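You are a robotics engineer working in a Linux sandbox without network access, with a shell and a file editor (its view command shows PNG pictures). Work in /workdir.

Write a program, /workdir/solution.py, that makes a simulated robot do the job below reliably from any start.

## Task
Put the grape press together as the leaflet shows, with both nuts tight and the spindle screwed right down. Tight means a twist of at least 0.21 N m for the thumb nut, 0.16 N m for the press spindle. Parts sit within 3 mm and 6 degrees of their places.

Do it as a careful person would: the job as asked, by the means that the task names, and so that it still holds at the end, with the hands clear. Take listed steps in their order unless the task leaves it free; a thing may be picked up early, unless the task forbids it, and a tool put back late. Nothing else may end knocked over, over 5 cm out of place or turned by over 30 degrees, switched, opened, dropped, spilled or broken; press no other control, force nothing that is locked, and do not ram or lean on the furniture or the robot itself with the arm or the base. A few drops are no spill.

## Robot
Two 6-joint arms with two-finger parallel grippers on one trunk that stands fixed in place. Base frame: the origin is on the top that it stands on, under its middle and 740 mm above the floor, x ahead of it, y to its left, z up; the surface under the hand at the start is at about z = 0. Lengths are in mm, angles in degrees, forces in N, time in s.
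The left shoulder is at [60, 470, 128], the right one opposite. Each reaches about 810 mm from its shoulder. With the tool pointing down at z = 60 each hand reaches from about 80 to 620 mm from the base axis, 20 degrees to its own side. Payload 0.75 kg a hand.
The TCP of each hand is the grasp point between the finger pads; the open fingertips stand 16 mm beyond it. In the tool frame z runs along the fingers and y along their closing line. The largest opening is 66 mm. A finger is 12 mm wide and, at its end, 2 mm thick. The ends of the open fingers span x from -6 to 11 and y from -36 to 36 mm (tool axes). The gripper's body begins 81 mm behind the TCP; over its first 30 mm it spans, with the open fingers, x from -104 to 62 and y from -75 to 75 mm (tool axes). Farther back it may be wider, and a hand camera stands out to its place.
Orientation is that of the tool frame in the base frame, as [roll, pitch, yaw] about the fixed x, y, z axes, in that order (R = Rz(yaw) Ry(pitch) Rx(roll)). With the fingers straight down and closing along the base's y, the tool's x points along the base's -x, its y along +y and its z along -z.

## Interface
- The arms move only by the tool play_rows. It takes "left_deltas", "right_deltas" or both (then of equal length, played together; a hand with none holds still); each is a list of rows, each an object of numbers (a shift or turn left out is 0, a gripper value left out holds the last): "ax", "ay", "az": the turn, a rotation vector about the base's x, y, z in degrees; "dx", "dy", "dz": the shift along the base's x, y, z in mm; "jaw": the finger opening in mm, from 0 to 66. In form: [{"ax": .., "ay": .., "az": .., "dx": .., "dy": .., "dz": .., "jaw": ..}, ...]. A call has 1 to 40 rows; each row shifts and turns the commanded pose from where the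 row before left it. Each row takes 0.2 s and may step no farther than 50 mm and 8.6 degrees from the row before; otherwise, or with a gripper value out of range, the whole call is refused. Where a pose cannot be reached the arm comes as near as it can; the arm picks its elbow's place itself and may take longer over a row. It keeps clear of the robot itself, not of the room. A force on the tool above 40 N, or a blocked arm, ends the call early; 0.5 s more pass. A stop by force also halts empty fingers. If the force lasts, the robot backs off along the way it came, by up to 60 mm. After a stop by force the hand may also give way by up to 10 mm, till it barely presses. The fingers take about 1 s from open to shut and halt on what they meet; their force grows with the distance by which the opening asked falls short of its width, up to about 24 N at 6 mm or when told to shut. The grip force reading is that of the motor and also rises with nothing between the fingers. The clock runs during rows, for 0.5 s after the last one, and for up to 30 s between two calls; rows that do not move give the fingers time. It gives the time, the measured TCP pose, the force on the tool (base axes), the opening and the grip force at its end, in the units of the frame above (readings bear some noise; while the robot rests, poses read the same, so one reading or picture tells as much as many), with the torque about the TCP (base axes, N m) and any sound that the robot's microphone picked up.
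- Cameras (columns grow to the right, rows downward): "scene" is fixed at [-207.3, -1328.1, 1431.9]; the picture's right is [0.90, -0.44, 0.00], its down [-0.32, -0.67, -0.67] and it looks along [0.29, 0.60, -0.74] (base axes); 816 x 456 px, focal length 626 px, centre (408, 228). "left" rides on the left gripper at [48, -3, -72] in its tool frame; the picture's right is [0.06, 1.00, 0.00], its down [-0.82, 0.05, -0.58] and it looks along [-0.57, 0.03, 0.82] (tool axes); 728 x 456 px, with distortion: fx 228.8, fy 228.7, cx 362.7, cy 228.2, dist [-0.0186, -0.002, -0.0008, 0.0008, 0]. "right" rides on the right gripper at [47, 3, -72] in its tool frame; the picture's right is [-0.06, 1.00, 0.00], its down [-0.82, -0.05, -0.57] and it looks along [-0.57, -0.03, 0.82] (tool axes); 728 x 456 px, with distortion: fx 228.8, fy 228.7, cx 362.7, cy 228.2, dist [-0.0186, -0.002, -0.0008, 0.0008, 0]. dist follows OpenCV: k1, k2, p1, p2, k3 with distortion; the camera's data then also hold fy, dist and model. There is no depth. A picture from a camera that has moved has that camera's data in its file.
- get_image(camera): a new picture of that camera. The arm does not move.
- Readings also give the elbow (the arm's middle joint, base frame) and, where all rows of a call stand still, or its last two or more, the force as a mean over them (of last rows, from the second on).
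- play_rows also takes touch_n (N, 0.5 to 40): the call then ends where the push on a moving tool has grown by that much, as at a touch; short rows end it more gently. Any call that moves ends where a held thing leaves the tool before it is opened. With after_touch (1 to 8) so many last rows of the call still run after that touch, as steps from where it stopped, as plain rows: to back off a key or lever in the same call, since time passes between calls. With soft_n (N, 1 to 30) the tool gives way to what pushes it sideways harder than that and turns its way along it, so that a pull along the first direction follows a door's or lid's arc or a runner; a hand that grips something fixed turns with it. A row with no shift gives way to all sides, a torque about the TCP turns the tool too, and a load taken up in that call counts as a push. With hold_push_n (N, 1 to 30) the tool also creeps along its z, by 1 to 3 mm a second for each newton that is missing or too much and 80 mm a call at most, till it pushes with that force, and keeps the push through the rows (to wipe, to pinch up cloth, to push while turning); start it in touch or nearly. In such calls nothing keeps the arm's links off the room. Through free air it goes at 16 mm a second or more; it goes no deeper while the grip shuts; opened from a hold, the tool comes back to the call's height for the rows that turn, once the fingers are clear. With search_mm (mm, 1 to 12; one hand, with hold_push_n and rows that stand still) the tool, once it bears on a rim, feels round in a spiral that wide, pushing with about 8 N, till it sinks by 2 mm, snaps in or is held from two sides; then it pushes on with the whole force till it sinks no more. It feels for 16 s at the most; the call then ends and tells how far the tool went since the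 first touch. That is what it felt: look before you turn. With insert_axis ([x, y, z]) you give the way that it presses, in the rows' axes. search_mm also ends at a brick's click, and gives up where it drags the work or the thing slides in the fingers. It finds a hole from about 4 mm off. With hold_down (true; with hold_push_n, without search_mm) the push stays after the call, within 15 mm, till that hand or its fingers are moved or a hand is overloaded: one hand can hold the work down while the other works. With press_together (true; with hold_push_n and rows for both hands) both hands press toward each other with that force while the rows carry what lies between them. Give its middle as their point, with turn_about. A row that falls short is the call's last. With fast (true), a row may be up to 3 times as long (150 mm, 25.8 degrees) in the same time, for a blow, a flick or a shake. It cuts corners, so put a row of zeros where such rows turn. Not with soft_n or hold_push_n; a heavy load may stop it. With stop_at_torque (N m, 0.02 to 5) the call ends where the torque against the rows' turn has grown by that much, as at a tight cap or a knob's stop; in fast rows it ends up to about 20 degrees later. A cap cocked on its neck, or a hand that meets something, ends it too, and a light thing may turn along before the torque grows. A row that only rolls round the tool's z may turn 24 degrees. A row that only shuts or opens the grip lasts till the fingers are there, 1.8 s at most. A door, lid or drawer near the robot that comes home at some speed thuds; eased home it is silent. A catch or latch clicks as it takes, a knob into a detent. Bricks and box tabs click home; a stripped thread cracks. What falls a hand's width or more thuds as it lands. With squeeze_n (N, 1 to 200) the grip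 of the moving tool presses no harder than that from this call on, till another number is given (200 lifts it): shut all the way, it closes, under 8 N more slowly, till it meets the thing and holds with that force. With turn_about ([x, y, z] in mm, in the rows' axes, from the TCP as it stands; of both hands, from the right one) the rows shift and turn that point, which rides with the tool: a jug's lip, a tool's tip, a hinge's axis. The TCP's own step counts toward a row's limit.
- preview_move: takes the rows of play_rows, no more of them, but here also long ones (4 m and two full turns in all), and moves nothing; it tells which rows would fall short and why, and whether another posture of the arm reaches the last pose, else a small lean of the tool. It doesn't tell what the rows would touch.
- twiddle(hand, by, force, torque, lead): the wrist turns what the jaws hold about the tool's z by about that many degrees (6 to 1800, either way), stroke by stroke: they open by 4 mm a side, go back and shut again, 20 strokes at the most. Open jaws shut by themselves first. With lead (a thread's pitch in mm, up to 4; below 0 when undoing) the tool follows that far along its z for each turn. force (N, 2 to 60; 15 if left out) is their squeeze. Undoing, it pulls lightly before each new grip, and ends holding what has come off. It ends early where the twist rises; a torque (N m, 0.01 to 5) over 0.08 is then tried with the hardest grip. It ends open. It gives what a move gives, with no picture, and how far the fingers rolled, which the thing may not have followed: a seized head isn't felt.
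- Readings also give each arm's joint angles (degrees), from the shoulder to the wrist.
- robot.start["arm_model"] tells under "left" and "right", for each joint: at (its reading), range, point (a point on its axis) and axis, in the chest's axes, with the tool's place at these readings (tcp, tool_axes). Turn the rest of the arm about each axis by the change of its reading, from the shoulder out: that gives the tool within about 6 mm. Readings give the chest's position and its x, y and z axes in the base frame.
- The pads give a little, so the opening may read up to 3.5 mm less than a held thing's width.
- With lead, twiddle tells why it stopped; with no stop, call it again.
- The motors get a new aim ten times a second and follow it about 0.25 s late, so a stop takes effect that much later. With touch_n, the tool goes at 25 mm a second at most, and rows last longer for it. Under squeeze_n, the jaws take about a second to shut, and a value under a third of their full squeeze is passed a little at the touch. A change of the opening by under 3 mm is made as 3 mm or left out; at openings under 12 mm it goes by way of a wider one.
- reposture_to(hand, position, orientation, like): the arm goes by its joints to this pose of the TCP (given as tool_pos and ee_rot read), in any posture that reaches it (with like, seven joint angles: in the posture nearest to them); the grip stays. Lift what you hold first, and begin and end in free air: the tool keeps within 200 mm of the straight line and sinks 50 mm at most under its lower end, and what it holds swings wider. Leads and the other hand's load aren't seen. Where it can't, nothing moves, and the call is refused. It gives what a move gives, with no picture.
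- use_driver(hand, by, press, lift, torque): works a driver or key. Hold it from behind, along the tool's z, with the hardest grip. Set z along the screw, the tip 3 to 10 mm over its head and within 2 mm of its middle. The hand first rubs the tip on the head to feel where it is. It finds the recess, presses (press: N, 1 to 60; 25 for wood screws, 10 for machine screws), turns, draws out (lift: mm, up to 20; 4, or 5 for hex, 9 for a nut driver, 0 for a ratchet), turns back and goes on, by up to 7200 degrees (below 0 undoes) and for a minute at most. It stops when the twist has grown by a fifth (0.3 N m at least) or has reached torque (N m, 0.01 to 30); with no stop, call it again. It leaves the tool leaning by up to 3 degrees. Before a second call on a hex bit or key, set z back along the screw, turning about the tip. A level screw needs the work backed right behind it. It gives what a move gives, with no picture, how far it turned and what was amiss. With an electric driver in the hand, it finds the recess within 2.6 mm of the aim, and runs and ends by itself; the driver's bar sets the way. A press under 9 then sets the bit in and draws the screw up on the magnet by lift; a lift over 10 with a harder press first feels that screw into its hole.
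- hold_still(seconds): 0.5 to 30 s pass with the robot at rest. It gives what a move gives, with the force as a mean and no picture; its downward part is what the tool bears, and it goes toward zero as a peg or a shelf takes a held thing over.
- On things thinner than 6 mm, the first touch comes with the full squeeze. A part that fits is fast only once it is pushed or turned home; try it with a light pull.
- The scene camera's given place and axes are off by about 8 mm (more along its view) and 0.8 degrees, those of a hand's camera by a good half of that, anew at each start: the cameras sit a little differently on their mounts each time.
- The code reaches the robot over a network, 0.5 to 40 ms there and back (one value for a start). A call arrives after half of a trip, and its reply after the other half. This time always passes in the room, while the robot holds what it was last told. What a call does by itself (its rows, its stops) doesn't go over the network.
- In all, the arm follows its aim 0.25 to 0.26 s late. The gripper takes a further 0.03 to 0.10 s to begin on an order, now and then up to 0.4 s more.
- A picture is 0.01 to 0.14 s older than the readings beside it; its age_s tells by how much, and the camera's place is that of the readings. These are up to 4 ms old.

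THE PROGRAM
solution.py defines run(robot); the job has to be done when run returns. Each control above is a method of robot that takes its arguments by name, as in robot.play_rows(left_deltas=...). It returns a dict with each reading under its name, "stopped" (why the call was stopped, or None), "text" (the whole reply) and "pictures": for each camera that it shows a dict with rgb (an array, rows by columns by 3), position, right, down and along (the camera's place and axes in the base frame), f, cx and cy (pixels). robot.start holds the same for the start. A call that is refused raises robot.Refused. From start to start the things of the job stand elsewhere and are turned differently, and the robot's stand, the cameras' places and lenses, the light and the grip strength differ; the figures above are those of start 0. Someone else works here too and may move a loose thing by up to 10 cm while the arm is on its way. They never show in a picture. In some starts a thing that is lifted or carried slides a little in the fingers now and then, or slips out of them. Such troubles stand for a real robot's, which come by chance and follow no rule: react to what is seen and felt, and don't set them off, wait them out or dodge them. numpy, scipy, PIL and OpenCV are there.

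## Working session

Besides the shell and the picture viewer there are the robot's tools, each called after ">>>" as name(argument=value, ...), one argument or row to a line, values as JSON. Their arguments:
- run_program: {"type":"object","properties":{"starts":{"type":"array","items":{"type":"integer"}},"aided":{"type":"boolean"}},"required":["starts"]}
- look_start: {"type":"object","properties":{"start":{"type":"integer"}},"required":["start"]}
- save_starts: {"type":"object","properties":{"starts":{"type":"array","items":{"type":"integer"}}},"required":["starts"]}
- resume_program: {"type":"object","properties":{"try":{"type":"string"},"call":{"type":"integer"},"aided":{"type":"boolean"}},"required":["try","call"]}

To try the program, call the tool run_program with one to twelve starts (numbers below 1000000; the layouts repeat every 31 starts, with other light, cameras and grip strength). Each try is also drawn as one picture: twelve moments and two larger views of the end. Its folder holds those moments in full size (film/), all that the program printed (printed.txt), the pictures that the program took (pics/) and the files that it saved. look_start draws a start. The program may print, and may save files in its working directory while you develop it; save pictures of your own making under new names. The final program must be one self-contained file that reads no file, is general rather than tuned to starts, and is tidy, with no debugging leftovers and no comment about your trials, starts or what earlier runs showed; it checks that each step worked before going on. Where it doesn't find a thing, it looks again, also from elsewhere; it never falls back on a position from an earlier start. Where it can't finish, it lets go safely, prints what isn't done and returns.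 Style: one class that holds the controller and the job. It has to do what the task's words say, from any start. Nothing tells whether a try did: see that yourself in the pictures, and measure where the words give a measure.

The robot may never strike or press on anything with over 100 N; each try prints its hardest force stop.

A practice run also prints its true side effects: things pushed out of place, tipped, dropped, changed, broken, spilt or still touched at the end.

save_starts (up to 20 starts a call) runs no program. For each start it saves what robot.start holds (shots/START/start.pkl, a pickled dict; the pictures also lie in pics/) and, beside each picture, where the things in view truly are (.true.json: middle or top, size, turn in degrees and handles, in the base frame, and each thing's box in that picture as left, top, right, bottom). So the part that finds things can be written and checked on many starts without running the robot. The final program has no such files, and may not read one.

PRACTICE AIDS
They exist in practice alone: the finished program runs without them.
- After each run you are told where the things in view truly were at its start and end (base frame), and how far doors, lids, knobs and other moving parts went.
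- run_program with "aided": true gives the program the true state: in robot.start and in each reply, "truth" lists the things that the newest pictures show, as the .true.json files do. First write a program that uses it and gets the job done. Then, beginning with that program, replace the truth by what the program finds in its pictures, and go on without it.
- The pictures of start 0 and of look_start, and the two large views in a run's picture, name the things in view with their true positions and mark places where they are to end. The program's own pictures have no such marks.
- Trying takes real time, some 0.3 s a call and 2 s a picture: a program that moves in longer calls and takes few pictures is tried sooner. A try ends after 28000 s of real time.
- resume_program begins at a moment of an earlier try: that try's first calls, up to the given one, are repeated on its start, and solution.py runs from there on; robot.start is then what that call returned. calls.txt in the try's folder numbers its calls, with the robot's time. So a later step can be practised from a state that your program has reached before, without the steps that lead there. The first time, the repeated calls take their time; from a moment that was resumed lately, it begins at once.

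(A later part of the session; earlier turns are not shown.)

```bash
cd /workdir/src; cat d_see.py e_hand.py f_move.py
```

```text
# ---------------------------------------------------------------- pictures

def finger_shadow(gap):
    """For each finger, points in the tool frame whose hull covers it in the hand camera's picture."""
    finger = np.array([(9, -1, 18), (-8, -1, 18), (9, 4, 18), (18, 18, -20), (24, 200, -50), (-30, 2, -45),
                       (-30, 5, -80), (-20, 200, -80), (0, 7, -66)], float) + (0, gap / 2, 0)
    return finger, finger * (1, -1, 1)


def make_view(picture, camera, tool, gap):
    view = Record(pose=camera, eye=camera[:3, 3], image=cv2.GaussianBlur(picture["rgb"].astype(np.float32), (0, 0), 0.6),
                  focal=np.array([picture["f"], picture.get("fy", picture["f"])]),
                  centre=np.array([picture["cx"], picture["cy"]]), lens=picture.get("dist", np.zeros(5)))
    cover = np.zeros(view.image.shape[:2], np.uint8)
    for finger in finger_shadow(gap):
        local = carry(inverse(camera) @ tool, finger)
        pixels = local[:, :2] / np.maximum(local[:, 2:], 2) * view.focal + view.centre
        cv2.fillConvexPoly(cover, cv2.convexHull(pixels.astype(np.int32)), 1)
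    cover[[0, -1]] = cover[:, [0, -1]] = 1
    view.free = cv2.dilate(cover, np.ones((5, 5), np.uint8)) == 0
    return view


def project(view, points):
    local = (points - view.eye) @ view.pose[:3, :3]
    x, y = np.clip(np.moveaxis(local[..., :2] / np.maximum(local[..., 2:], 1e-3), -1, 0), -2.4, 2.4)
    k1, k2, p1, p2 = view.lens[:4]
    square = x * x + y * y
    radial = 1 + k1 * square + k2 * square ** 2
    return view.centre + view.focal * np.stack([x * radial + 2 * p1 * x * y + p2 * (square + 2 * x * x),
                                                y * radial + 2 * p2 * x * y + p1 * (square + 2 * y * y)], -1)


def sample(image, pixels, smooth=cv2.INTER_LINEAR):
    return cv2.remap(image, pixels.astype(np.float32), None, smooth, borderMode=cv2.BORDER_REPLICATE)


def in_sight(view, pixels):
    column, row = np.moveaxis(np.clip(pixels.round(), 0, np.array(view.free.shape[::-1]) - 1).astype(int), -1, 0)
    return view.free[row, column]


def seek_edges(view, edges, radius):
    """Looks across each edge for a step in colour; gives its pixel, the direction of search and whether it is real."""
    pixels = project(view, edges[:, :3])
    along = project(view, edges[:, :3] + 0.2 * edges[:, 3:]) - pixels
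    along /= length(along)[:, None] + 1e-9
    across = along[:, ::-1] * (-1, 1)
    steps = np.arange(-radius - 1, radius + 1.1, 0.5)
    track = pixels[:, None] + steps[:, None] * across[:, None]
    colour = sum(sample(view.image, track + k * along[:, None], cv2.INTER_CUBIC) for k in (-1, 0, 1)) / 3
    slope = length(colour[:, 2:] - colour[:, :-2]) / np.sqrt(colour[:, 1:-1].mean(2).clip(0) / 100 + 0.2)
    before, middle, after = slope[:, :-2], slope[:, 1:-1], slope[:, 2:]
    appeal = np.sqrt(middle) * ((middle >= before) & (middle > after)) * np.exp(-(steps[2:-2] / radius) ** 2)
    best = np.arange(len(edges)), appeal.argmax(1)
    curve = np.minimum(before - 2 * middle + after, -1e-6)[best]
    found = pixels + (steps[2:-2][best[1]] + np.clip(0.25 * (before - after)[best] / curve, -0.5, 0.5))[:, None] * across
    return found, across, (appeal[best] > 0) & (middle[best] > 4) & in_sight(view, found)


def fit(view, own, guess, spread, others=(), start=None, radii=(7, 5, 3.5, 2.5, 2)):
    """Lays a shape's edges on the picture. spread is the doubt in the guess, as a twist in the shape's frame."""
    pose, stiffness = guess if start is None else start, np.diag(1 / np.square(spread))
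    nudges = np.array([frame(step[:3], step[3:]) for step in np.eye(7, 6, -1) * 0.01])
    for radius in radii:
        if radius in (radii[0], radii[-2]):
            whole = visible_edges(own, carry(inverse(pose), view.eye))
            edges = whole[in_sight(view, project(view, carry(pose, whole[:, :3])))]
            if len(edges) and len(others):
                edges = edges[~hidden(view.eye, carry(pose, edges[:, :3]), others)]
            if len(edges) < 10:
                return NO_FIT
        found, across, real = seek_edges(view, moved(pose, edges), radius)
        scale = max(0.45, radius / 5)
        for _ in range(3):
            misses = ((project(view, carry(pose @ nudges, edges[:, :3])) - found) * across).sum(-1)
            miss, slopes = misses[0], (misses[1:] - misses[0]) / 0.01
            weighted = slopes * real / (scale ** 2 + miss ** 2) * min(0.5, 100 / len(edges))
            information = weighted @ slopes.T
            step = -np.linalg.solve(information + stiffness, weighted @ miss + stiffness @ twist(inverse(guess) @ pose))
            pose = pose @ frame(step[:3], step[3:])
    return Record(pose=pose, match=np.mean(real * np.exp(-(miss / 0.8) ** 2)), share=len(edges) / len(whole),
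                  information=information)


NO_FIT = Record(pose=None, match=0.0, share=0.0)
LOOSE = (40, 40, 30, 6, 6, 10)
PLAN_STEP = 3.0
PLAN = np.stack(np.meshgrid(np.arange(-110, 780, PLAN_STEP), np.arange(-780, 700, PLAN_STEP), indexing="ij"), -1)


def covered(view, solids):
    """The pixels in which the solids show."""
    cover = np.zeros(view.free.shape, np.uint8)
    for pose, half, bore in solids:
        rim = circle(1, 1)[:, :3] if bore is not None else np.array(list(product((-1, 1), (-1, 1), (1,))))
        corners = np.vstack([rim, -rim]) * (half + 2)
        points = carry(pose, (corners + np.linspace(0, 1, 5)[:, None, None, None] * (corners[:, None] - corners)).reshape(-1, 3))
        points = points[(points - view.eye) @ view.pose[:3, 2] > 0.35 * length(points - view.eye)]
        if len(points):
            cv2.fillConvexPoly(cover, cv2.convexHull(project(view, points).astype(np.int32)), 1)
    return cover > 0


def grain(image):
    """The slope of a picture as complex numbers of doubled angle, so that an edge reads alike from both sides."""
    slope = np.atleast_3d(cv2.Sobel(image, -1, 1, 0) + 1j * cv2.Sobel(image, -1, 0, 1)) / 8
    return (slope ** 2).sum(2)


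def plan_view(view, height, others):
    """The picture laid on a level plane: each spot's tints and grain, and whether it is seen."""
    pixels = project(view, np.dstack([PLAN, np.full(PLAN.shape[:2], height)]))
    seen = in_sight(view, pixels) & (length(PLAN - view.eye[:2]) < 1.7 * (view.eye[2] - height))
    if seen.sum() < 200:
        return None
    rows, columns = (np.flatnonzero(seen.any(axis)) for axis in (1, 0))
    window = slice(rows[0], rows[-1] + 1), slice(columns[0], columns[-1] + 1)
    pixels, seen = pixels[window], seen[window]
    colour = sample(view.image, pixels) + 4
    tints = colour[seen] / colour[seen].mean(1, keepdims=True)
    colour /= np.median(tints[np.ptp(tints, axis=1) <= np.median(np.ptp(tints, axis=1))], axis=0)
    red, green, blue = np.moveaxis(colour, -1, 0)
    reddish = np.clip((1 - green / red - 0.42) / 0.12, 0, 1)
    coloured = np.clip((1 - blue / red - 0.11) / 0.1, 0, 1)
    ground = cv2.morphologyEx(cv2.blur(red * seen, (3, 3)), cv2.MORPH_CLOSE, np.ones((17, 17), np.uint8)) + 1
    slope = grain(np.log(colour))
    return dict(spots=PLAN[window], seen=seen * (1 - sample(covered(view, others).astype(np.float32), pixels)),
                red=reddish, warm=coloured * (1 - reddish), coloured=coloured, grain=slope / (np.abs(slope) + 0.003),
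                dark=np.clip((1 - red / ground - 0.12) / 0.4, 0, 1) * (1 - coloured),
                pale=np.clip((red / np.median(red[seen]) - 1.15) / 0.2, 0, 1) * (1 - coloured))


def likely_places(view, own, count, others=()):
    """Poses on the table at which the shape's patch of colour and its outline best match the picture."""
    tint, height, patch = own.patch
    plan = plan_view(view, height, others)
    if plan is None:
        return []

    def mean(layer, weights, total=None):
        weights = (weights / (total or weights.sum())).astype(np.float32)
        return cv2.filter2D((layer * plan["seen"]).astype(np.float32), -1, weights, borderType=cv2.BORDER_CONSTANT)

    reach = int(max(length(pose[:2, 3]) + length(half[:2]) for pose, half, _ in patch) / PLAN_STEP) + 8
    grid = np.mgrid[-reach:reach + 1, -reach:reach + 1, 0:1].reshape(3, -1).T * PLAN_STEP
    yaws = np.arange(-own.period / 2, own.period / 2, 180 / reach) if own.period else [0.0]
    scores = []
    for yaw in yaws:
        figure, body = (gaps(carry(shift(z=z) @ about(2, -yaw), grid), solids).reshape(2 * reach + 1, -1)
                        for z, solids in ((0, patch), (height - 2, own.solids)))
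        inner, outer, rim = figure < -1, (figure > 3) & (figure < 13), grain(np.clip(0.5 - body / PLAN_STEP, 0, 1))
        seen = mean(1, inner)
        score = mean(plan[tint], inner) - 0.5 * mean(plan[tint if tint in ("dark", "pale") else "coloured"], outer)
        score += sum(mean(part(plan["grain"]), part(rim), np.abs(rim).sum()) for part in (np.real, np.imag))
        scores.append(score / np.maximum(seen, 0.8) * (seen > 0.4) * (mean(plan[tint], inner) > 0.3))
    scores, places = np.array(scores), []
    while len(places) < count and scores.max() > 0.7:
        turn, row, column = np.unravel_index(scores.argmax(), scores.shape)
        spot = plan["spots"][row, column]
        places.append(shift(*spot) @ about(2, yaws[turn]))
        alike = np.abs(wrapped(np.subtract(yaws, yaws[turn]), own.period or 360)) < 40
        scores[alike[:, None, None] & (length(plan["spots"] - spot) < 20)] = 0
    return places


def best_fit(view, own, guess, spread, tries, others=(), pivot=np.eye(4), enough=0.72):
    """Fits from the guess and from poses scattered round it; gives the best match.

    spread is a twist in the frame pivot, which is given in the shape's frame."""
    own, guess = joined([(own, inverse(pivot))]), guess @ pivot
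    random, best = np.random.default_rng(0), NO_FIT
    for attempt in range(tries):
        offset = random.normal(size=6) * np.minimum(spread, (5, 5, 5, 3, 3, 3)) * min(attempt / 3, 1)
        result = fit(view, own, guess, spread, others, start=guess @ frame(offset[:3], offset[3:]))
        best = max(best, result, key=merit)
        if best.match > enough:
            break
    if best is not NO_FIT:
        best.pose = best.pose @ inverse(pivot)
    return best


def merit(result):
    return result.match * min(result.share / 0.5, 1)


def right_way_round(views, pan):
    """The pan's ring looks alike after each twelfth of a turn; this gives the turn that also suits its posts and spout."""
    results = [[fit(view, PAN, pan @ about(2, turn), (3, 3, 3, 1, 1, 1), radii=(4, 2.5, 2)) for turn in range(0, 360, 30)]
               for view in views]
    return 30 * np.sum([[(result.match - 0.45) * result.share for result in row] for row in results], axis=0).argmax()


def sighting(view, result):
    """A fit as the thing's pose in the camera frame, with the matrix that weighs a miss of it."""
    seen = inverse(view.pose) @ result.pose
    wobble = np.array([twist(inverse(seen) @ frame(w[:3], w[3:]) @ seen) for w in np.diag([0.5] * 3 + [0.1] * 3)])
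    doubt = np.linalg.inv(result.information + 1e-4 * np.eye(6)) + wobble.T @ wobble
    return seen, np.linalg.cholesky(np.linalg.inv(doubt)).T


# ---------------------------------------------------------------- the hand and its grasps
# Balls are rows of a centre and a radius.

PAD = np.array([3.5, 0, 10])   # the middle of the pads in the tool frame
WIDE = 66.0
FINGER_SECTIONS = np.array([(-70, -22, 22, 9, 28), (-45, -30, 28, 6, 25), (-20, -15, 17, 3, 16), (0, -7, 12.5, 1, 8),
                            (16, -2, 9.5, 0, 2.2)])   # at each z: from x, to x, from y, to y
BODY = np.array([(x, y, -92, 13) for x in (-17, 17) for y in range(-68, 69, 17)]
                + [(x, y, -104, 21) for x in (-50, -72, -94) for y in (-12, 12)]
                + [(52, 0, -86, 17), (62, 0, -108, 24), (-45, 0, -135, 32), (0, 0, -135, 45), (0, 0, -190, 42)], float)
FOREARM_BALLS = np.array([(x, 0, 0, 36) for x in range(0, 300, 40)], float)
ROBOT = [drum(52, (0, 900))] + [solid for side in (-1, 1) for solid in (
    drum(108, (0, 25), shift(60, side * 470)), drum(68, (0, 165), shift(60, side * 470)))]


@cache
def hand_balls(gap):
    """The hand, with a margin that grows toward the wrist."""
    balls = []
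    for z in (16, 10, 3, -5, -14, -24, -35, -46, -58, -70):
        x0, x1, y0, y1 = (np.interp(z, FINGER_SECTIONS[:, 0], column) for column in FINGER_SECTIONS.T[1:])
        balls += [(x, side * (gap / 2 + y), z, 0)
                  for x, y, side in product(np.linspace(x0, x1, 2 + int((x1 - x0) / 14)), (y0, y1), (-1, 1))]
    balls = np.vstack([balls, BODY])
    balls[:, 3] += np.clip(-0.05 * balls[:, 2], 0, 5)
    return balls


def skin(solids):
    """Balls of no radius along the solids' outer lines."""
    balls = []
    for pose, (x, y, z), bore in solids:
        edges = [circle(x, height)[::2] for height in np.linspace(-z, z, 2 + int(z / 7))] if bore is not None else [
            rectangle(x, y, -z)[::2], rectangle(x, y, z)[::2], uprights(x, y, (-z, z))[::4]]
        balls.append(carry(pose, np.vstack(edges)[:, :3]))
    return np.pad(np.vstack(balls), ((0, 0), (0, 1)))


def room(poses, balls, solids, table=True):
    """For each pose, how far the balls that ride on it are from the solids and from the table."""
    points = carry(poses, balls[:, :3])
    nearest = gaps(points.reshape(-1, 3), solids).reshape(points.shape[:-1])
    return ((np.minimum(nearest, points[..., 2]) if table else nearest) - balls[:, 3]).min(-1)


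def grasp(point, width, yaw=0, lean=0, roll=0, cost=0.0):
    """The pads' middle at a point of a part, with the hand leaning about the closing line and rolled across it."""
    return Record(pose=shift(*point) @ pointing(yaw, lean) @ about(0, roll) @ shift(*-PAD), width=width, lean=lean,
                  cost=cost + abs(lean) / 20 + (lean < 0) * 0.3)


def leaning(x, y, tips, width, leans, yaw=0, cost=0.0):
    """Grasps whose fingertips reach down to the height tips."""
    return [grasp((x, y, tips + 6 * (np.cos(np.radians(lean)) + np.sin(np.radians(abs(lean))))), width, yaw, lean, cost=cost)
            for lean in leans]


LEANS = (0, 10, 20, 30, 42, -12, -24, -36, -46)
STAVE.grasps = (leaning(0, 0, 71, 12, LEANS[:8]) + leaning(0, 0, 78, 12, (0, 10), cost=1.5)
                + leaning(0, 0, 73, 28, LEANS[:8], 90, cost=1.0))
DRAIN.grasps = leaning(0, 0, 16, 17, LEANS)
PLATE.grasps = leaning(0, 0, 60, 34, LEANS)
HOOP.grasps = leaning(0, 74.6, 8, 19, LEANS) + leaning(0, -74.6, 8, 19, LEANS)
BEAM.grasps = leaning(0, 0, 4, 31, LEANS)
NUT.grasps = leaning(0, 0, 2.5, 31, LEANS) + leaning(0, 0, 2.5, 31, (3, 6), cost=3)
SPINDLE.grasps = [grasp((0, -26, BAR_HEIGHT), 9, yaw, lean, roll, cost=(yaw < 0) * 0.7)
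                  for yaw, lean, roll in product((90, -90), (0, 20, -20), (-115, -90, -66, -52, 52, 66, 90, 115))]
BAR_GRASP = grasp((0, 0, BAR_HEIGHT - 2), 26, 90)


def alike(own, pose):
    """The poses in which a shape looks just as it does in this one."""
    return pose @ about(2, np.arange(0, 360, own.period or 15))


def camera_on(target, distance, turn):
    """The tool pose with this turn from which the camera sees the target well above the fingers."""
    return shift(*(target - carry(turn, np.array([48, 0, -72]) + distance * np.array([-0.12, 0, 1])))) @ turn


def target(base, seat, depth, steepest=90):
    """A place for a part: its seat on a base (None: the table), how deep it enters and how far the hand may lean."""
    return Record(base=base, seat=seat, depth=depth, steepest=steepest)


def seat_of(place):
    return place.seat if place.base is None else place.base.pose @ place.seat


# Views of the pan for the calibration: swing, lean and roll of the hand, and the camera's distance.
PAN_VIEWS = ((0, 15, 0, 330), (-40, 25, 60, 330), (0, 15, 120, 310), (0, 35, 0, 360), (40, 25, -60, 330), (0, 15, -120, 310),
             (0, 0, -20, 290), (60, 25, 0, 340), (-60, 25, 20, 340), (0, 10, 75, 300), (0, 10, -75, 300), (0, 25, 0, 420))


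class Setback(Exception):
    """A step went wrong; it may be tried again."""


STOCK = (("right", "rack", FULL_RACK), ("right", "pressing plate", PLATE), ("right", "drain board", DRAIN),
         ("right", "block", BLOCK), ("right", "spindle", LYING_SPINDLE), ("left", "rack", FULL_RACK), ("left", "hoop", HOOP),
         ("left", "beam", BEAM), ("left", "thumb nut", NUT), ("left", "thumb nut", NUT))


class Assembler:
    """Drives both arms, keeps track of the things on the table and does the job."""

    def __init__(self, robot):
        self.robot, self.random = robot, np.random.default_rng(1)
        self.things, self.pan, self.done = [], None, []
        self.unknown = [box((100, 800), (-700, 700), (0, 195)), box((640, 900), (-450, 450), (0, 270))]   # yet to be seen
        self.arms = {side: Record(side=side, outward=np.sign(pose[1, 3]), calibration=np.zeros(21), bias=np.zeros(6),
                                  aim=None, sure=False, held=None, grip=None, parked=False)
                     for side, pose in SHOULDER.items()}
        self.sense(robot.start)
        for arm in self.arms.values():
            picture = robot.start["pictures"][arm.side]
            camera = frame(picture["position"])
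            camera[:3, :3] = Rotation.from_matrix(np.c_[picture["right"], picture["down"], picture["along"]]).as_matrix()
            arm.mount = inverse(links(arm.side, arm.joints)[2]) @ camera

    # ------------------------------------------------------------ moving

    def sense(self, reply):
        for side, arm in self.arms.items():
            reading = frame(reply[f"{side}_tool_pos"])
            reading[:3, :3] = Rotation.from_euler("xyz", reply[f"{side}_ee_rot"], degrees=True).as_matrix()
            arm.joints, arm.gap = solve(side, reading), reply[f"{side}_finger_gap"]
        return reply

    def tool(self, arm, joints=None):
        return true_links(arm.side, arm.joints if joints is None else joints, arm.calibration)[2]

    def posture(self, arm, tool, give=0.0, point=PAD):
        """The joints that put the tool at this pose, or None. To reach it, it may lean by give about its point."""
        spot = carry(tool, point)
        outward = shift(*spot) @ about(2, heading(spot - SHOULDER[arm.side][:3, 3]))
        for lean in np.linspace(0, give, int(np.ceil(give / 2)) + 1):
            joints = solve(arm.side, shift(*-arm.calibration[12:15]) @ outward @ about(1, -lean) @ inverse(outward) @ tool)
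            joints -= joint_errors(joints, arm.calibration)
            if joint_room(arm.side, joints) >= 0:
                return joints
        return None

    def reaching(self, arm, tool, give=0.0, point=PAD):
        if (joints := self.posture(arm, tool, give, point)) is None:
            raise Setback("a place is out of reach")
        return joints

    def take_aim(self, arm):
        """Makes the commanded pose known again, by commanding the one that the arm is in. For free air only."""
        aim = np.clip(arm.joints + arm.bias, JOINT_LOW[arm.side], JOINT_HIGH[arm.side])
        pose = links(arm.side, aim)[2]
        try:
            self.sense(self.robot.reposture_to(hand=arm.side, position=pose[:3, 3].tolist(), orientation=Rotation.from_matrix(
                pose[:3, :3]).as_euler("xyz", degrees=True).tolist()))
        except self.robot.Refused:
            arm.aim = aim if arm.aim is None else arm.aim
        else:
            arm.aim, arm.sure = aim, True

    def send(self, arm, aims, **options):
        """Commands the joints to these aims, one a row; tells whether the rows ran to their end."""
        rows, command = [], links(arm.side, arm.aim)[2]
        for aim in aims:
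            more, command = rows_between(command, links(arm.side, aim)[2])
            rows += more
        arm.aim = solve(arm.side, command)
        for first in range(0, len(rows), 40):
            reply = self.sense(self.robot.play_rows(**{f"{arm.side}_deltas": rows[first:first + 40]}, **options))
            if reply["stopped"] or "out of reach" in reply["text"]:
                arm.aim, arm.sure = arm.joints.copy(), False
                return False
        return True

    def play(self, arm, path, learn=False, **options):
        """Takes the joints along a path. Each joint's aim leads it by its friction and by its sag."""
        resting, aims, stirred = arm.joints.copy(), [arm.aim], np.zeros(6, bool)
        for joints in path:
            go = np.abs(joints - resting) > SMALLEST_TURN
            aims.append(np.where(go, joints + arm.bias + np.sign(joints - resting) * FRICTION_BAND, aims[-1]))
            resting[go], stirred = joints[go], stirred | go
        ran = self.send(arm, aims[1:], **options)
        if ran and learn:
            arm.bias = np.clip(arm.bias + 0.7 * stirred * np.clip(resting - arm.joints, -1, 1), -3.5, 3.5)
        return ran

    def relax(self, arm):
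        """Stops pressing on what the hand touches."""
        self.send(arm, [arm.joints + arm.bias])

    def paced(self, arm, start, goal, step):
        """The shares of a way, one for each row, at so many mm a row, with a gentle start and end."""
        tools = links(arm.side, np.linspace(start, goal, 9))[2]
        moves = twist(inverse(tools[:-1]) @ tools[1:])
        count = int(np.ceil(max(length(moves[:, :3]).sum() / step, length(moves[:, 3:]).sum() / 7, 1)))
        if count < 3:
            return np.linspace(0, 1, count + 1)[1:]
        return np.r_[np.linspace(0.5 / count, 1 - 0.5 / count, count), 1 - 0.12 / count, 1]

    def glide(self, arm, goal, step=12.0):
        """Moves the tool in a straight line to these joints."""
        ends = links(arm.side, [arm.joints, goal])[2]
        return self.play(arm, [solve(arm.side, between(*ends, share)) for share in self.paced(arm, arm.joints, goal, step)])

    def spare_wrist(self, arm, joints, point, slack):
        """The joints, but with wrist joints left alone that are within slack, since they move in jerks.

        The first three joints make up for it at the tool's point."""
        spared = np.where((np.abs(joints - arm.joints) < slack) & (np.arange(6) > 2), arm.joints, joints)
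        for _ in range(3):
            spots = carry(self.tool(arm, spared + 0.01 * np.eye(4, 6, -1)), point)
            spared[:3] += np.linalg.solve((spots[1:] - spots[0]).T / 0.01, carry(self.tool(arm, joints), point) - spots[0])
        return spared if joint_room(arm.side, spared) > -0.6 else joints

    def settle(self, arm, joints, tolerance=1.5, point=PAD):
        for _ in range(4):
            goal = self.spare_wrist(arm, joints, point, 1.0)
            if (goal[3:] == arm.joints[3:]).all() and length(
                    carry(self.tool(arm, goal), point) - carry(self.tool(arm), point)) < tolerance:
                break
            self.play(arm, [goal], learn=True)

    def set_jaw(self, arm, opening, **options):
        if abs(opening - arm.gap) > 2:
            self.sense(self.robot.play_rows(**{f"{arm.side}_deltas": [{"jaw": float(opening)}]}, **options))

    # ------------------------------------------------------------ keeping clear

    def solids(self, without=()):
        return [solid for thing in self.things if all(thing is not other for other in without)
                for solid in placed(thing.pose, thing.shape.solids)]

    def obstacles(self, arm, without=()):
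        """All but the table that the arm has to keep clear of. The wall on the left stands beyond the parts."""
        wall = max([590] + [carry(thing.pose, thing.shape.edges[:, :3])[:, 1].max() + 45 for thing in self.things])
        return (self.solids([*without, arm.held]) + ROBOT + self.unknown + [box((-400, 1200), (wall, 1000), (0, 1200))])

    def other_arm(self, arm):
        other = next(other for other in self.arms.values() if other is not arm)
        elbow, _, tool = true_links(other.side, other.joints, other.calibration)
        return [box((-40, 340), (-40, 40), (-40, 40), elbow), box((-115, 75), (-82, 82), (-190, 16), tool)]

    def clearance(self, arm, joints, solids):
        elbow, _, tool = true_links(arm.side, joints, arm.calibration)
        balls = hand_balls(round(arm.gap))
        if arm.held:
            balls = np.vstack([balls, skin(placed(arm.grip, arm.held.shape.solids))])
        return np.minimum(room(tool, balls, solids), room(elbow, FOREARM_BALLS, solids))

    def route(self, arm, goal):
        """Postures through which the arm gets to these joints with room to spare, or None."""
        solids, start = self.obstacles(arm) + self.other_arm(arm), arm.joints
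        ends = self.tool(arm, np.array([start, goal]))[:, :3, 3]
        spare = self.clearance(arm, np.array([start, goal]), solids) - 1.5
        checked = {}

        def free(a, b):
            if (key := (a.tobytes(), b.tobytes())) not in checked:
                path = np.linspace(a, b, len(self.paced(arm, a, b, 14)) * 3 // 2 + 2)
                away = length(self.tool(arm, path)[:, None, :3, 3] - ends)
                needed = np.minimum((spare + 0.2 * away).min(1), 24)
                checked[key] = all((self.clearance(arm, path[k::4], solids) >= needed[k::4]).all() for k in (2, 0, 1, 3)
                                   if k < len(path))
            return checked[key]

        def raised(joints, angle):
            return np.clip(joints + angle * np.array([0, -1, 0, 0, 0.5, 0]), JOINT_LOW[arm.side], JOINT_HIGH[arm.side])

        def detours():
            for up, down in sorted(product((0, 6, 12, 20, 30, 42), repeat=2), key=sum):
                yield [raised(joints, angle) for joints, angle in ((start, up), (goal, down)) if angle]
            for _ in range(150):
                yield [raised(joints + self.random.normal(size=6) * (6, 6, 12, 0, 10, 15), self.random.uniform(0, 35))
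                       for joints in (start, goal)]

        for vias in detours():
            stops = [start, *vias, goal]
            legs = list(zip(stops, stops[1:]))
            if all(free(a, b) for a, b in legs[::2] + legs[1::2]):
                return stops
        return None

    def travel(self, arm, goal):
        """Goes through free air to these joints, after the other arm has made way."""
        for other in self.arms.values():
            if other is not arm and not other.parked:
                self.park(other)
        if not arm.sure:
            self.take_aim(arm)
        stops = self.route(arm, goal)
        if stops is None:
            raise Setback("no free way for the arm")
        arm.parked = False
        path = [a + share * (b - a) for a, b in zip(stops, stops[1:]) for share in self.paced(arm, a, b, 32)]
        if not self.play(arm, path, learn=True):
            raise Setback("the arm was stopped on its way")

    def park(self, arm):
        arm.parked = True
        try:
            self.travel(arm, self.posture(arm, shift(290, 420 * arm.outward, 300) @ pointing(-15 * arm.outward)))
        except Setback:
            arm.parked = False
            raise
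        arm.parked = True
```

```bash
cd /workdir/src; cat g_look.py h_handle.py i_job.py
```

```text
    # ------------------------------------------------------------ seeing

    def snap(self, arm):
        picture = self.robot.get_image(camera=arm.side)["pictures"][arm.side]
        return Record(arm=arm, picture=picture, joints=arm.joints, gap=arm.gap)

    def view(self, shot):
        arm, tool = shot.arm, self.tool(shot.arm, shot.joints)
        return make_view(shot.picture, tool @ arm.mount @ frame(arm.calibration[15:18], arm.calibration[18:]), tool, shot.gap)

    def vantage(self, arm, target, distance, swing=0, lean=0, roll=0):
        """Joints from which the camera sees the target, as near to the asked side, lean and roll as can be."""
        facing = heading(np.subtract(target[:2], SHOULDER[arm.side][:2, 3])) + swing
        solids = self.obstacles(arm)
        trials = product((0, 10, -10, 20, -20, 32, -32, 44), (0, 45, -45, 90, -90), (0, 40, 80, 130))
        for more, turn, back in sorted(trials, key=lambda trial: np.abs(trial) @ (1, 0.2, 0.3)):
            joints = self.posture(arm, camera_on(target, distance + back, pointing(facing + turn, lean + more) @ about(2, roll)))
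            if joints is not None and self.clearance(arm, joints, solids) > 25:
                return joints
        raise Setback("no place to look from")

    def look_at(self, arm, target, distance, **stance):
        self.travel(arm, self.vantage(arm, np.array(target, float), distance, **stance))
        return self.snap(arm)

    def survey(self, arm, y):
        """Pictures of a strip of the table on this arm's side."""
        shots = []
        for x in (90, 260, 430, 590):
            with suppress(Setback):
                swing = -heading((x - 60, arm.outward * (y - 470)))
                shots.append(self.look_at(arm, (x, arm.outward * y, 0), 400, swing=swing, lean=(x - 260) / 20))
        return shots

    def calibrate(self, shots):
        """Works out how the arms and their cameras are truly bent, from the fingertips and from views of the pan."""
        mounts, sightings, pan = {side: arm.mount for side, arm in self.arms.items()}, [], None

        def update():
            nonlocal pan
            calibrations, pan = calibrated(mounts, sightings)
            for side, arm in self.arms.items():
                arm.calibration = calibrations[side]

        def learn(shot, known):
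            view = self.view(shot)
            guesses = [pan] if known else likely_places(view, PAN, 3 if pan is None else 1)
            if pan is not None:
                guesses = [shift(*guess[:3, 3]) @ level(shift(*-pan[:3, 3]) @ pan) for guess in guesses]
            result = max((best_fit(view, PAN, guess, LOOSE, 20) for guess in guesses), key=merit, default=NO_FIT)
            if result.match < 0.55 or result.share < 0.45:
                return False
            sightings.append((shot.arm.side, shot.joints, *sighting(view, result)))
            update()
            return True

        for arm in self.arms.values():
            best = NO_FIT
            for shot in (shot for shot in shots if shot.arm is arm and best.match < 0.85):
                view = self.view(shot)
                view.free[:] = True
                result = best_fit(view, finger_shape(shot.gap), self.tool(arm, shot.joints), (6, 6, 6, 0.3, 0.3, 0.3), 60, enough=0.9)
                if result.match > best.match:
                    best, seen = result, sighting(view, result)
            if best.match > 0.5:
                sightings.append((arm.side, None, *seen))
        of_fingers, useful = len(sightings), []
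        for arm in self.arms.values():
            good = []
            for swing, lean, roll, distance in PAN_VIEWS:
                with suppress(Setback):
                    middle = (340, -30) if pan is None else pan[:2, 3]
                    shot = self.look_at(arm, (*middle, RING_TOP), distance, swing=swing, lean=lean, roll=roll)
                    good += [shot] * learn(shot, len(good) > 2)
                if len(good) == 8:
                    break
            if len(good) < 4:
                raise Setback("the pan was not found")
            useful += good
        if turn := right_way_round(map(self.view, useful), pan):
            pan = pan @ about(2, turn)
            sightings[of_fingers:] = [(shot.arm.side, shot.joints, *sighting(view, best_fit(view, PAN, pan, LOOSE, 6)))
                                      for shot in useful for view in [self.view(shot)]]
            update()
        self.pan = self.add("pan", PAN, pan)

    def add(self, name, own, pose, base=None):
        self.things.append(Record(name=name, shape=own, pose=pose, base=base, firm=base is not None, rest=np.eye(4)))
        return self.things[-1]

    def relocate(self, thing, pose):
        """Moves a thing in the mind, with all that stands on it."""
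        change = pose @ inverse(thing.pose)
        for member in self.things:
            if member is thing or member.base is thing:
                member.pose = change @ member.pose

    def observe(self, view, thing, doubt=3.0, tries=4):
        """Fits a thing that stands on the table, with all that is firm on it; tells whether it was seen."""
        members = [member for member in self.things if member is thing or member.base is thing and member.firm]
        ground = thing.pose @ inverse(thing.rest)
        own = joined([(member.shape, inverse(ground) @ member.pose) for member in members])
        tipping = 5.0 if thing.shape is SPINDLE else 0.7
        result = best_fit(view, own, level(ground), (doubt, doubt, 2.5, tipping, tipping, doubt / 2), tries, self.solids(members))
        if result.match < (0.42 if thing.shape is SPINDLE else 0.52) or result.share < 0.12:
            return False
        self.relocate(thing, result.pose @ thing.rest)
        return True

    def candidates(self, shots, own, others):
        results = [best_fit(view, own, guess, (15, 15, 3, 1, 1, 10), 3, others)
                   for view in map(self.view, shots) for guess in likely_places(view, own, 3, others)]
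        chosen = []
        for result in sorted(results, key=merit, reverse=True):
            if merit(result) > 0.25 and all(apart(result.pose, other.pose) > 20 for other in chosen):
                chosen.append(result)
        return chosen

    def find(self, arm, own, without=(), near=None):
        """Finds a shape on the table and makes sure of it from close by; gives its pose.

        It tries the last survey first, or the place near, and then looks from elsewhere."""
        others, sure = self.solids(without), 0.5 if own is LYING_SPINDLE else 0.62
        distance = 240 + 0.6 * np.ptp(own.edges[:, :3], axis=0).max()
        for stage in ("near", 330, 140, 520) if near is not None else ("known", 140, 520, 330):
            if stage == "near":
                shots = [self.look_at(arm, (*near[:2, 3], 0), 380)]
            else:
                shots = arm.shots if stage == "known" else self.survey(arm, stage)
            for candidate in self.candidates(shots, own, others)[:3]:
                with suppress(Setback):
                    view = self.view(self.look_at(arm, carry(candidate.pose, (0, 0, own.patch[1])), distance))
                    guesses = [candidate.pose] + [guess for guess in likely_places(view, own, 3, others)
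                                                  if apart(guess, candidate.pose) < 60]
                    result = max((best_fit(view, own, guess, (10, 10, 3, 2, 2, 10), 5, others) for guess in guesses), key=merit)
                    if merit(result) > sure and abs(result.pose[2, 3]) < 9:
                        return result.pose
        return None

    # ------------------------------------------------------------ planning a grasp

    def headroom(self, thing, pose, depth):
        """How far a thing has to be over this pose to be well clear of all around it."""
        rises = np.arange(depth + 18, depth + 130, 8.0)
        free = room(np.array([shift(z=rise) @ pose for rise in rises]), skin(thing.shape.solids), self.solids([thing])) > 14
        return rises[free.argmax()] if free.any() else rises[-1]

    def effort(self, arm, tool, width, depth, rise, solids):
        """How awkward it is to have the tool here, to draw it back and to lift it; infinite if it cannot be done."""
        poses = [tool, shift(z=depth + 8) @ tool, tool @ shift(z=-30), shift(z=rise) @ tool]
        postures = []
        for pose, give in zip(poses, (0, 0, 4, (rise - depth) / 7)):
            postures.append(self.posture(arm, pose, give))
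            if postures[-1] is None:
                return np.inf
        balls, postures = hand_balls(width + 8), np.array(postures)
        poses = np.array(poses + [tool @ shift(z=-15), shift(z=rise / 2) @ tool])
        space = min(room(poses, balls, solids, table=False).min(), room(tool, balls[balls[:, 2] < -20], []),
                    room(links(arm.side, postures)[0], FOREARM_BALLS, solids).min() - 8)
        if space < 1.5 or room(tool, balls, []) < 0:
            return np.inf
        strain = max(0, 14 - joint_room(arm.side, postures[:2]).min()) / 6 + abs(postures[0, 3]) / 60 + abs(postures[0, 5]) / 200
        return strain + max(0, 10 - space) / 2.5

    def efforts(self, thing, pose, depth=0.0, steepest=90, arms=None):
        """For each arm and grasp that can have the thing at this pose: the least effort and the thing's turn for it."""
        table, rise = {}, self.headroom(thing, pose, depth)
        for arm in arms or self.arms.values():
            solids = self.obstacles(arm, [thing])
            solids = [solid for solid in solids if gaps(pose[None, :3, 3], [solid], 400)[0] < 400]
            for number, hold in enumerate(thing.shape.grasps if apart(pose, SHOULDER[arm.side]) < 860 else ()):
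                if abs(hold.lean) <= steepest:
                    turns = np.arange(0, 360, thing.shape.period or 15)
                    costs = [self.effort(arm, pose @ about(2, turn) @ hold.pose, hold.width, depth, rise, solids) for turn in turns]
                    if min(costs) < np.inf:
                        table[arm.side, number] = min(costs) + hold.cost / 2, turns[np.argmin(costs)]
        return table

    def pair(self, thing, picks, places, place):
        """The easiest way to take the thing to a place with one grasp, or None."""
        key = min(picks.keys() & places.keys(), key=lambda key: picks[key][0] + places[key][0], default=None)
        if key is None:
            return None
        hold, (first, turn), (second, final) = thing.shape.grasps[key[1]], picks[key], places[key]
        return Record(arm=self.arms[key[0]], thing=thing, hold=about(2, turn) @ hold.pose, width=hold.width, cost=first + second,
                      place=target(place.base, place.seat @ about(2, final - turn), place.depth), placing=second)

    def picks(self, thing):
        return self.efforts(thing, thing.pose, 0 if thing.base is None else 22)

    def places(self, thing, place):
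        return self.efforts(thing, seat_of(place), place.depth, place.steepest)

    def stopover(self, thing, picks, places, place):
        """A plan that sets the thing down on the table where a second grasp can take it on to its place."""
        rest = SPINDLE_REST if thing.shape is SPINDLE else np.eye(4)
        yaws = np.arange(0, 360 if thing.shape is SPINDLE else thing.shape.period or 1, 45)
        sides = {side for side, _ in picks} | {side for side, _ in places}
        spots = [(x, y) for x, y in product(range(170, 520, 30), range(-450, 451, 30))
                 if all(280 < length(np.subtract((x, y), SHOULDER[side][:2, 3])) < 680 for side in sides if len(sides) > 1)]
        poses = np.array([shift(x, y) @ about(2, yaw) @ rest for (x, y), yaw in product(spots, yaws)])
        space = room(poses, skin(thing.shape.solids)[::3], self.solids([thing]) + ROBOT, table=False)
        reach = np.max([np.abs(length(poses[:, :2, 3] - SHOULDER[side][:2, 3]) - 420) for side in sides], axis=0)
        order = np.argsort(reach / 6 - np.minimum(space, 60) + self.random.uniform(0, 15, len(poses)))
        plans = []
        for pose in poses[order[space[order] > 22][:40]]:
            there = self.efforts(thing, pose, arms=[self.arms[side] for side in sides])
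            first, second = self.pair(thing, picks, there, target(None, pose, 0)), self.pair(thing, there, places, place)
            if first and second:
                first.cost += second.cost
                plans.append(first)
            if len(plans) == 4:
                break
        return min(plans, key=lambda plan: plan.cost, default=None)

    # ------------------------------------------------------------ taking hold and letting go

    def inspect(self, arm, thing, tool):
        """Looks at a thing from just behind where the tool is or will be; tells whether the thing is there."""
        spot, turn, solids = carry(tool, PAD), shift(*-tool[:3, 3]) @ tool, self.obstacles(arm)
        for distance in np.arange(140, 260, 20) + 0.25 * np.ptp(thing.shape.edges[:, :3], axis=0).max():
            joints = self.posture(arm, camera_on(spot, distance, turn), 14)
            if joints is not None and self.clearance(arm, joints, solids) > 14:
                break
        else:
            joints = self.vantage(arm, spot, 220)
        self.travel(arm, joints)
        view = self.view(self.snap(arm))
        if thing.base is None:
            return self.observe(view, thing, 8, 10)
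        if not self.observe(view, thing.base, 3 if thing.base is self.pan else 8, 8) and thing.base is not self.pan:
            return False
        result = best_fit(view, thing.shape, thing.pose, (1, 1, 3, 2, 2, 2), 8, self.solids([thing]))
        if result.match > 0.45:
            thing.pose = result.pose
        return result.match > 0.45

    def backed_off(self, arm, tool, thing):
        """The joints with the tool drawn back along itself till the fingers are clear of the thing."""
        poses = np.array([tool @ shift(z=-back) for back in range(20, 70, 6)])
        free = room(poses, hand_balls(round(arm.gap)), placed(thing.pose, thing.shape.solids), table=False) > 11
        for pose in poses[free.argmax() if free.any() else -1::-1]:
            if (joints := self.posture(arm, pose, 10)) is not None:
                return joints
        raise Setback("the hand cannot draw back")

    def reach_for(self, arm, thing, hold, width):
        """Puts the open fingers round the thing."""
        tool, solids = thing.pose @ hold, self.obstacles(arm, [thing])
        opening = next((width + more for more in (18, 14, 11) if room(tool, hand_balls(width + more), solids, table=False) > 4
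                        and room(tool, hand_balls(width + more), []) > 0.5), width + 8)
        goal = self.posture(arm, tool, 3)
        if goal is None:
            raise Setback(f"the {thing.name} is out of reach")
        self.set_jaw(arm, opening)
        before = self.backed_off(arm, tool, thing)
        self.travel(arm, before)
        self.settle(arm, before, 2.0)
        self.glide(arm, goal, 8)
        self.settle(arm, goal, 1.3)
        if length(carry(self.tool(arm), PAD) - carry(tool, PAD)) > 4.5:
            self.glide(arm, before)
            raise Setback(f"the fingers did not get round the {thing.name}")
        return before

    def holds(self, arm):
        return arm.width - 5.5 < arm.gap < arm.width + 4

    def pick(self, plan):
        arm, thing, expected = plan.arm, plan.thing, plan.thing.pose
        if not self.inspect(arm, thing, thing.pose @ plan.hold):
            self.search(arm, thing)
            raise Setback(f"the {thing.name} was not where it had been")
        if apart(thing.pose, expected) > 20:
            raise Setback(f"the {thing.name} has moved")
        before = self.reach_for(arm, thing, plan.hold, plan.width)
        off = twist(shift(*-PAD) @ inverse(self.tool(arm)) @ thing.pose @ plan.hold @ shift(*PAD))
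        arm.width = plan.width
        self.relax(arm)
        self.set_jaw(arm, 0)
        if not self.holds(arm):
            self.set_jaw(arm, min(plan.width + 10, WIDE))
            self.glide(arm, before)
            raise Setback(f"the grip on the {thing.name} failed")
        rise = self.headroom(thing, thing.pose, 0 if thing.base is None else 22)
        off *= (1, 0, 1, thing.shape is SPINDLE, 1, 0)
        arm.grip = arm.first_grip = shift(*PAD) @ frame(off[:3], off[3:]) @ shift(*-PAD) @ inverse(plan.hold)
        arm.held, thing.base = thing, None
        start = self.tool(arm) @ arm.grip
        if not self.glide(arm, self.carrying(arm, start, rise, rise / 4), 9):
            raise Setback(f"the {thing.name} did not come free")

    def release(self, arm):
        thing = arm.held
        thing.pose = self.tool(arm) @ arm.grip
        self.relax(arm)
        self.set_jaw(arm, arm.width + 8)
        arm.held = None
        self.glide(arm, self.backed_off(arm, self.tool(arm), thing), 8)

    # ------------------------------------------------------------ putting a part in its place

    def carrying(self, arm, pose, height, give=3.0):
        """The joints that have the held thing so high over this pose."""
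        joints = self.posture(arm, shift(z=height) @ pose @ inverse(arm.grip), give, arm.grip[:3, 3])
        if joints is None:
            raise Setback(f"the place for the {arm.held.name} is out of reach")
        return joints

    def sight(self, arm, base):
        """Sees in one picture how the held thing sits in the fingers and where its base is."""
        if not self.holds(arm):
            raise Setback(f"the {arm.held.name} slipped out of the fingers")
        view, tool, thing = self.view(self.snap(arm)), self.tool(arm), arm.held
        spread = np.array((2, 0.8, 1.5, 5 if thing.shape is SPINDLE else 1.5, 3, 1.5))
        pivot = inverse(arm.first_grip) @ shift(*PAD)
        result = best_fit(view, thing.shape, tool @ arm.first_grip, spread, 4, pivot=pivot)
        if result.match < 0.62:
            slid = best_fit(view, thing.shape, tool @ arm.grip, spread * (3, 1, 4, 2, 3, 1), 25, pivot=pivot)
            if slid.match > result.match + 0.1:
                result, arm.first_grip = slid, inverse(tool) @ slid.pose
        if result.match > 0.35:
            arm.grip = inverse(tool) @ result.pose
        thing.pose = tool @ arm.grip
        if base is not None and not self.observe(view, base) and not self.observe(view, base, 10, 20):
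            return False
        return True

    def dip_per_mm(self, arm):
        return np.degrees(1 / apart(self.tool(arm) @ arm.grip, SHOULDER[arm.side]))

    def line_up(self, arm, joints):
        """Gets the held thing a few mm over where these joints have it, so that the shoulder alone can dip it there.

        Gives the joints at the end of that dip."""
        tip = arm.grip[:3, 3]
        for attempt in range(12):
            goal = self.spare_wrist(arm, joints, tip, 1.0 if attempt < 3 else 2.5)
            dipped, hover = arm.joints.copy(), goal.copy()
            dipped[1], height = goal[1], (goal[1] - arm.joints[1]) / self.dip_per_mm(arm)
            miss = apart(self.tool(arm, dipped) @ arm.grip, self.tool(arm, goal) @ arm.grip)
            if (goal[3:] == arm.joints[3:]).all() and miss < 0.45 + 0.04 * attempt and 1 < height < 14:
                break
            hover[1] = arm.joints[1] if 3 < height < 12 else goal[1] - 7 * self.dip_per_mm(arm)
            self.play(arm, [hover], learn=True)
        return goal

    def dip(self, arm, angle):
        """Turns the shoulder alone."""
        goal = arm.joints.copy()
        goal[1] = angle
        return self.play(arm, np.linspace(arm.joints, goal, 5)[1:])

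    def height_over(self, arm, place):
        return (self.tool(arm) @ arm.grip)[2, 3] - seat_of(place)[2, 3]

    def enter(self, arm, place):
        """Lines the held thing up over its seat by sight and dips it, again and again, until it goes in."""
        for attempt in range(14):
            stray = self.random.normal(size=2) * np.clip(0.3 * (attempt - 1), 0, 1.5)
            for _ in range(3):
                before = self.tool(arm)
                self.sight(arm, place.base)
                goal = self.line_up(arm, self.carrying(arm, shift(*stray) @ seat_of(place), place.depth))
                change = twist(inverse(before @ arm.grip) @ self.tool(arm) @ arm.grip)
                if length(change[:2]) < 4 and length(change[3:]) < 2:
                    break
            for push in (7, 12):
                self.dip(arm, goal[1] + push * self.dip_per_mm(arm))
                if self.height_over(arm, place) < place.depth - 4.5:
                    return
            self.dip(arm, goal[1] - 7 * self.dip_per_mm(arm))
        raise Setback(f"the {arm.held.name} does not go in")

    def press_home(self, arm, place):
        for push in (3, 9):
            start = self.tool(arm) @ arm.grip
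            goal = self.carrying(arm, shift(*start[:2, 3] - seat_of(place)[:2, 3]) @ seat_of(place), -push, 6)
            self.glide(arm, self.spare_wrist(arm, goal, arm.grip[:3, 3], 1.2), 5)
            if self.height_over(arm, place) < 1.5:
                break

    def hover(self, arm, place):
        """Carries the held thing to just over its place."""
        rise = self.headroom(arm.held, seat_of(place), place.depth)
        give = (rise - place.depth) / 5 + 3
        self.travel(arm, self.carrying(arm, seat_of(place), rise, give))
        if not self.sight(arm, place.base):
            self.search(arm, place.base)
            raise Setback(f"the {place.base.name} was not where it had been")
        if rise > place.depth + 30:
            self.settle(arm, self.carrying(arm, seat_of(place), rise, give), 2.0, arm.grip[:3, 3])
        self.glide(arm, self.carrying(arm, seat_of(place), place.depth + 9, 5), 9)

    def put(self, arm, place):
        thing = arm.held
        self.hover(arm, place)
        if place.depth:
            self.enter(arm, place)
        self.press_home(arm, place)
        self.release(arm)
        thing.base, thing.firm, thing.pose = place.base, False, seat_of(place)
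        if place.base is None:
            thing.rest = inverse(level(place.seat @ inverse(thing.rest))) @ place.seat

    # ------------------------------------------------------------ the job

    def search(self, arm, thing):
        raise Setback("lost " + thing.name)

    def take_stock(self):
        """Clears the hands from the middle, calibrates the arms and finds all the parts."""
        for arm in self.arms.values():
            self.take_aim(arm)
            self.play(arm, np.linspace(arm.joints, arm.joints + (0, -7, 0, 0, 4, 0), 4)[1:])
        for arm in self.arms.values():
            arm.shots = self.survey(arm, 330)
        shots = [shot for arm in self.arms.values() for shot in arm.shots]
        self.calibrate(shots)
        leaflets = self.candidates(shots[2::4] + shots[3::4], LEAFLET, self.solids())
        self.unknown[0] = box((100, 800), (-700, 700), (0, 100))
        if leaflets and leaflets[0].match > 0.75:
            self.add("leaflet", LEAFLET, leaflets[0].pose)
            del self.unknown[1]
        for side, name, own in STOCK[::1]:
            pose = self.find(self.arms[side], own)
            if pose is None:
                pose = self.find(self.arms["left" if side == "right" else "right"], own)
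            if pose is None:
                raise Setback(f"the {name} was not found")
            if own is FULL_RACK:
                rack = self.add(name, RACK, pose)
                for slot in SLOTS:
                    self.add("stave", STAVE, pose @ slot, rack)
            elif own is LYING_SPINDLE:
                self.add(name, SPINDLE, pose @ SPINDLE_REST).rest = SPINDLE_REST
            else:
                self.add(name, own, pose)
        del self.unknown[0]

    def named(self, name):
        return [thing for thing in self.things if thing.name == name]

    def find_pan_again(self, arm):
        old = level(self.pan.pose)
        for swing, distance in ((0, 320), (40, 380), (-40, 420)):
            view = self.view(self.look_at(arm, carry(old, (0, 0, RING_TOP)), distance, swing=swing, lean=10))
            guesses = [shift(*guess[:2, 3] - old[:2, 3]) @ old @ about(2, turn)
                       for guess in likely_places(view, PAN, 1) + [old] for turn in (0, -8, 8, -15, 15)]
            result = max((best_fit(view, PAN, guess, (10, 10, 3, 1, 1, 8), 4, self.solids([self.pan])) for guess in guesses), key=merit)
            if merit(result) > 0.55:
                return self.relocate(self.pan, result.pose @ about(2, right_way_round([view], result.pose)))
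        raise Setback("the pan was not seen again")

    def bring(self, thing, place):
        for _ in range(3):
            picks, places = self.picks(thing), self.places(thing, place)
            plan = self.pair(thing, picks, places, place) or self.stopover(thing, picks, places, place)
            if plan is None:
                raise Setback(f"no grasp takes the {thing.name} to its place")
            self.pick(plan)
            if plan.place.base is not None:
                return plan
            self.put(plan.arm, plan.place)

    def fit_part(self, name, seat, depth):
        thing = self.named(name)[0]
        self.finish(self.bring(thing, target(self.pan, seat, depth)))

    def finish(self, plan):
        """Puts the held part in its place and makes sure that it sits there."""
        self.put(plan.arm, plan.place)
        seen = self.inspect(plan.arm, plan.thing, self.tool(plan.arm))
        off = inverse(seat_of(plan.place)) @ plan.thing.pose
        if not seen or length(off[:3, 3]) > 3.5 or tilt(off) > 4:
            raise Setback(f"the {plan.thing.name} does not sit in its place")
        plan.thing.pose, plan.thing.firm = seat_of(plan.place), True

    def next_stave(self):
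        """The plan for the stave that had best go in next: the hard pockets first, with an eye to all the others."""
        staves = [stave for stave in self.named("stave") if stave.base is not self.pan]
        pockets = [target(self.pan, about(2, 30 * k) @ shift(POCKET_RADIUS, 0, FLOOR) @ about(2, 90), RING_TOP - FLOOR) for k in range(12)]
        pockets = [pocket for pocket in pockets if all(stave.base is not self.pan or apart(stave.pose, seat_of(pocket)) > 15
                                                       for stave in self.named("stave"))]
        picks, places = [self.picks(stave) for stave in staves], [self.places(staves[0], pocket) for pocket in pockets]
        plans = [[self.pair(stave, own, there, pocket) for there, pocket in zip(places, pockets)] for stave, own in zip(staves, picks)]
        costs = [[plan.cost if plan else 40 for plan in row] for row in plans]
        chosen = [plans[row][column] for row, column in zip(*linear_sum_assignment(costs)) if plans[row][column]]
        if not chosen:
            return self.stopover(staves[0], picks[0], places[0], pockets[0])
        return max(chosen, key=lambda plan: 2 * plan.placing - plan.cost + 3 * (not plan.arm.parked)
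                   + 6 * (abs(plan.place.seat[1, 3]) < 1))

    def fit_stave(self):
        plan = self.next_stave()
        self.pick(plan)
        self.finish(plan)
```

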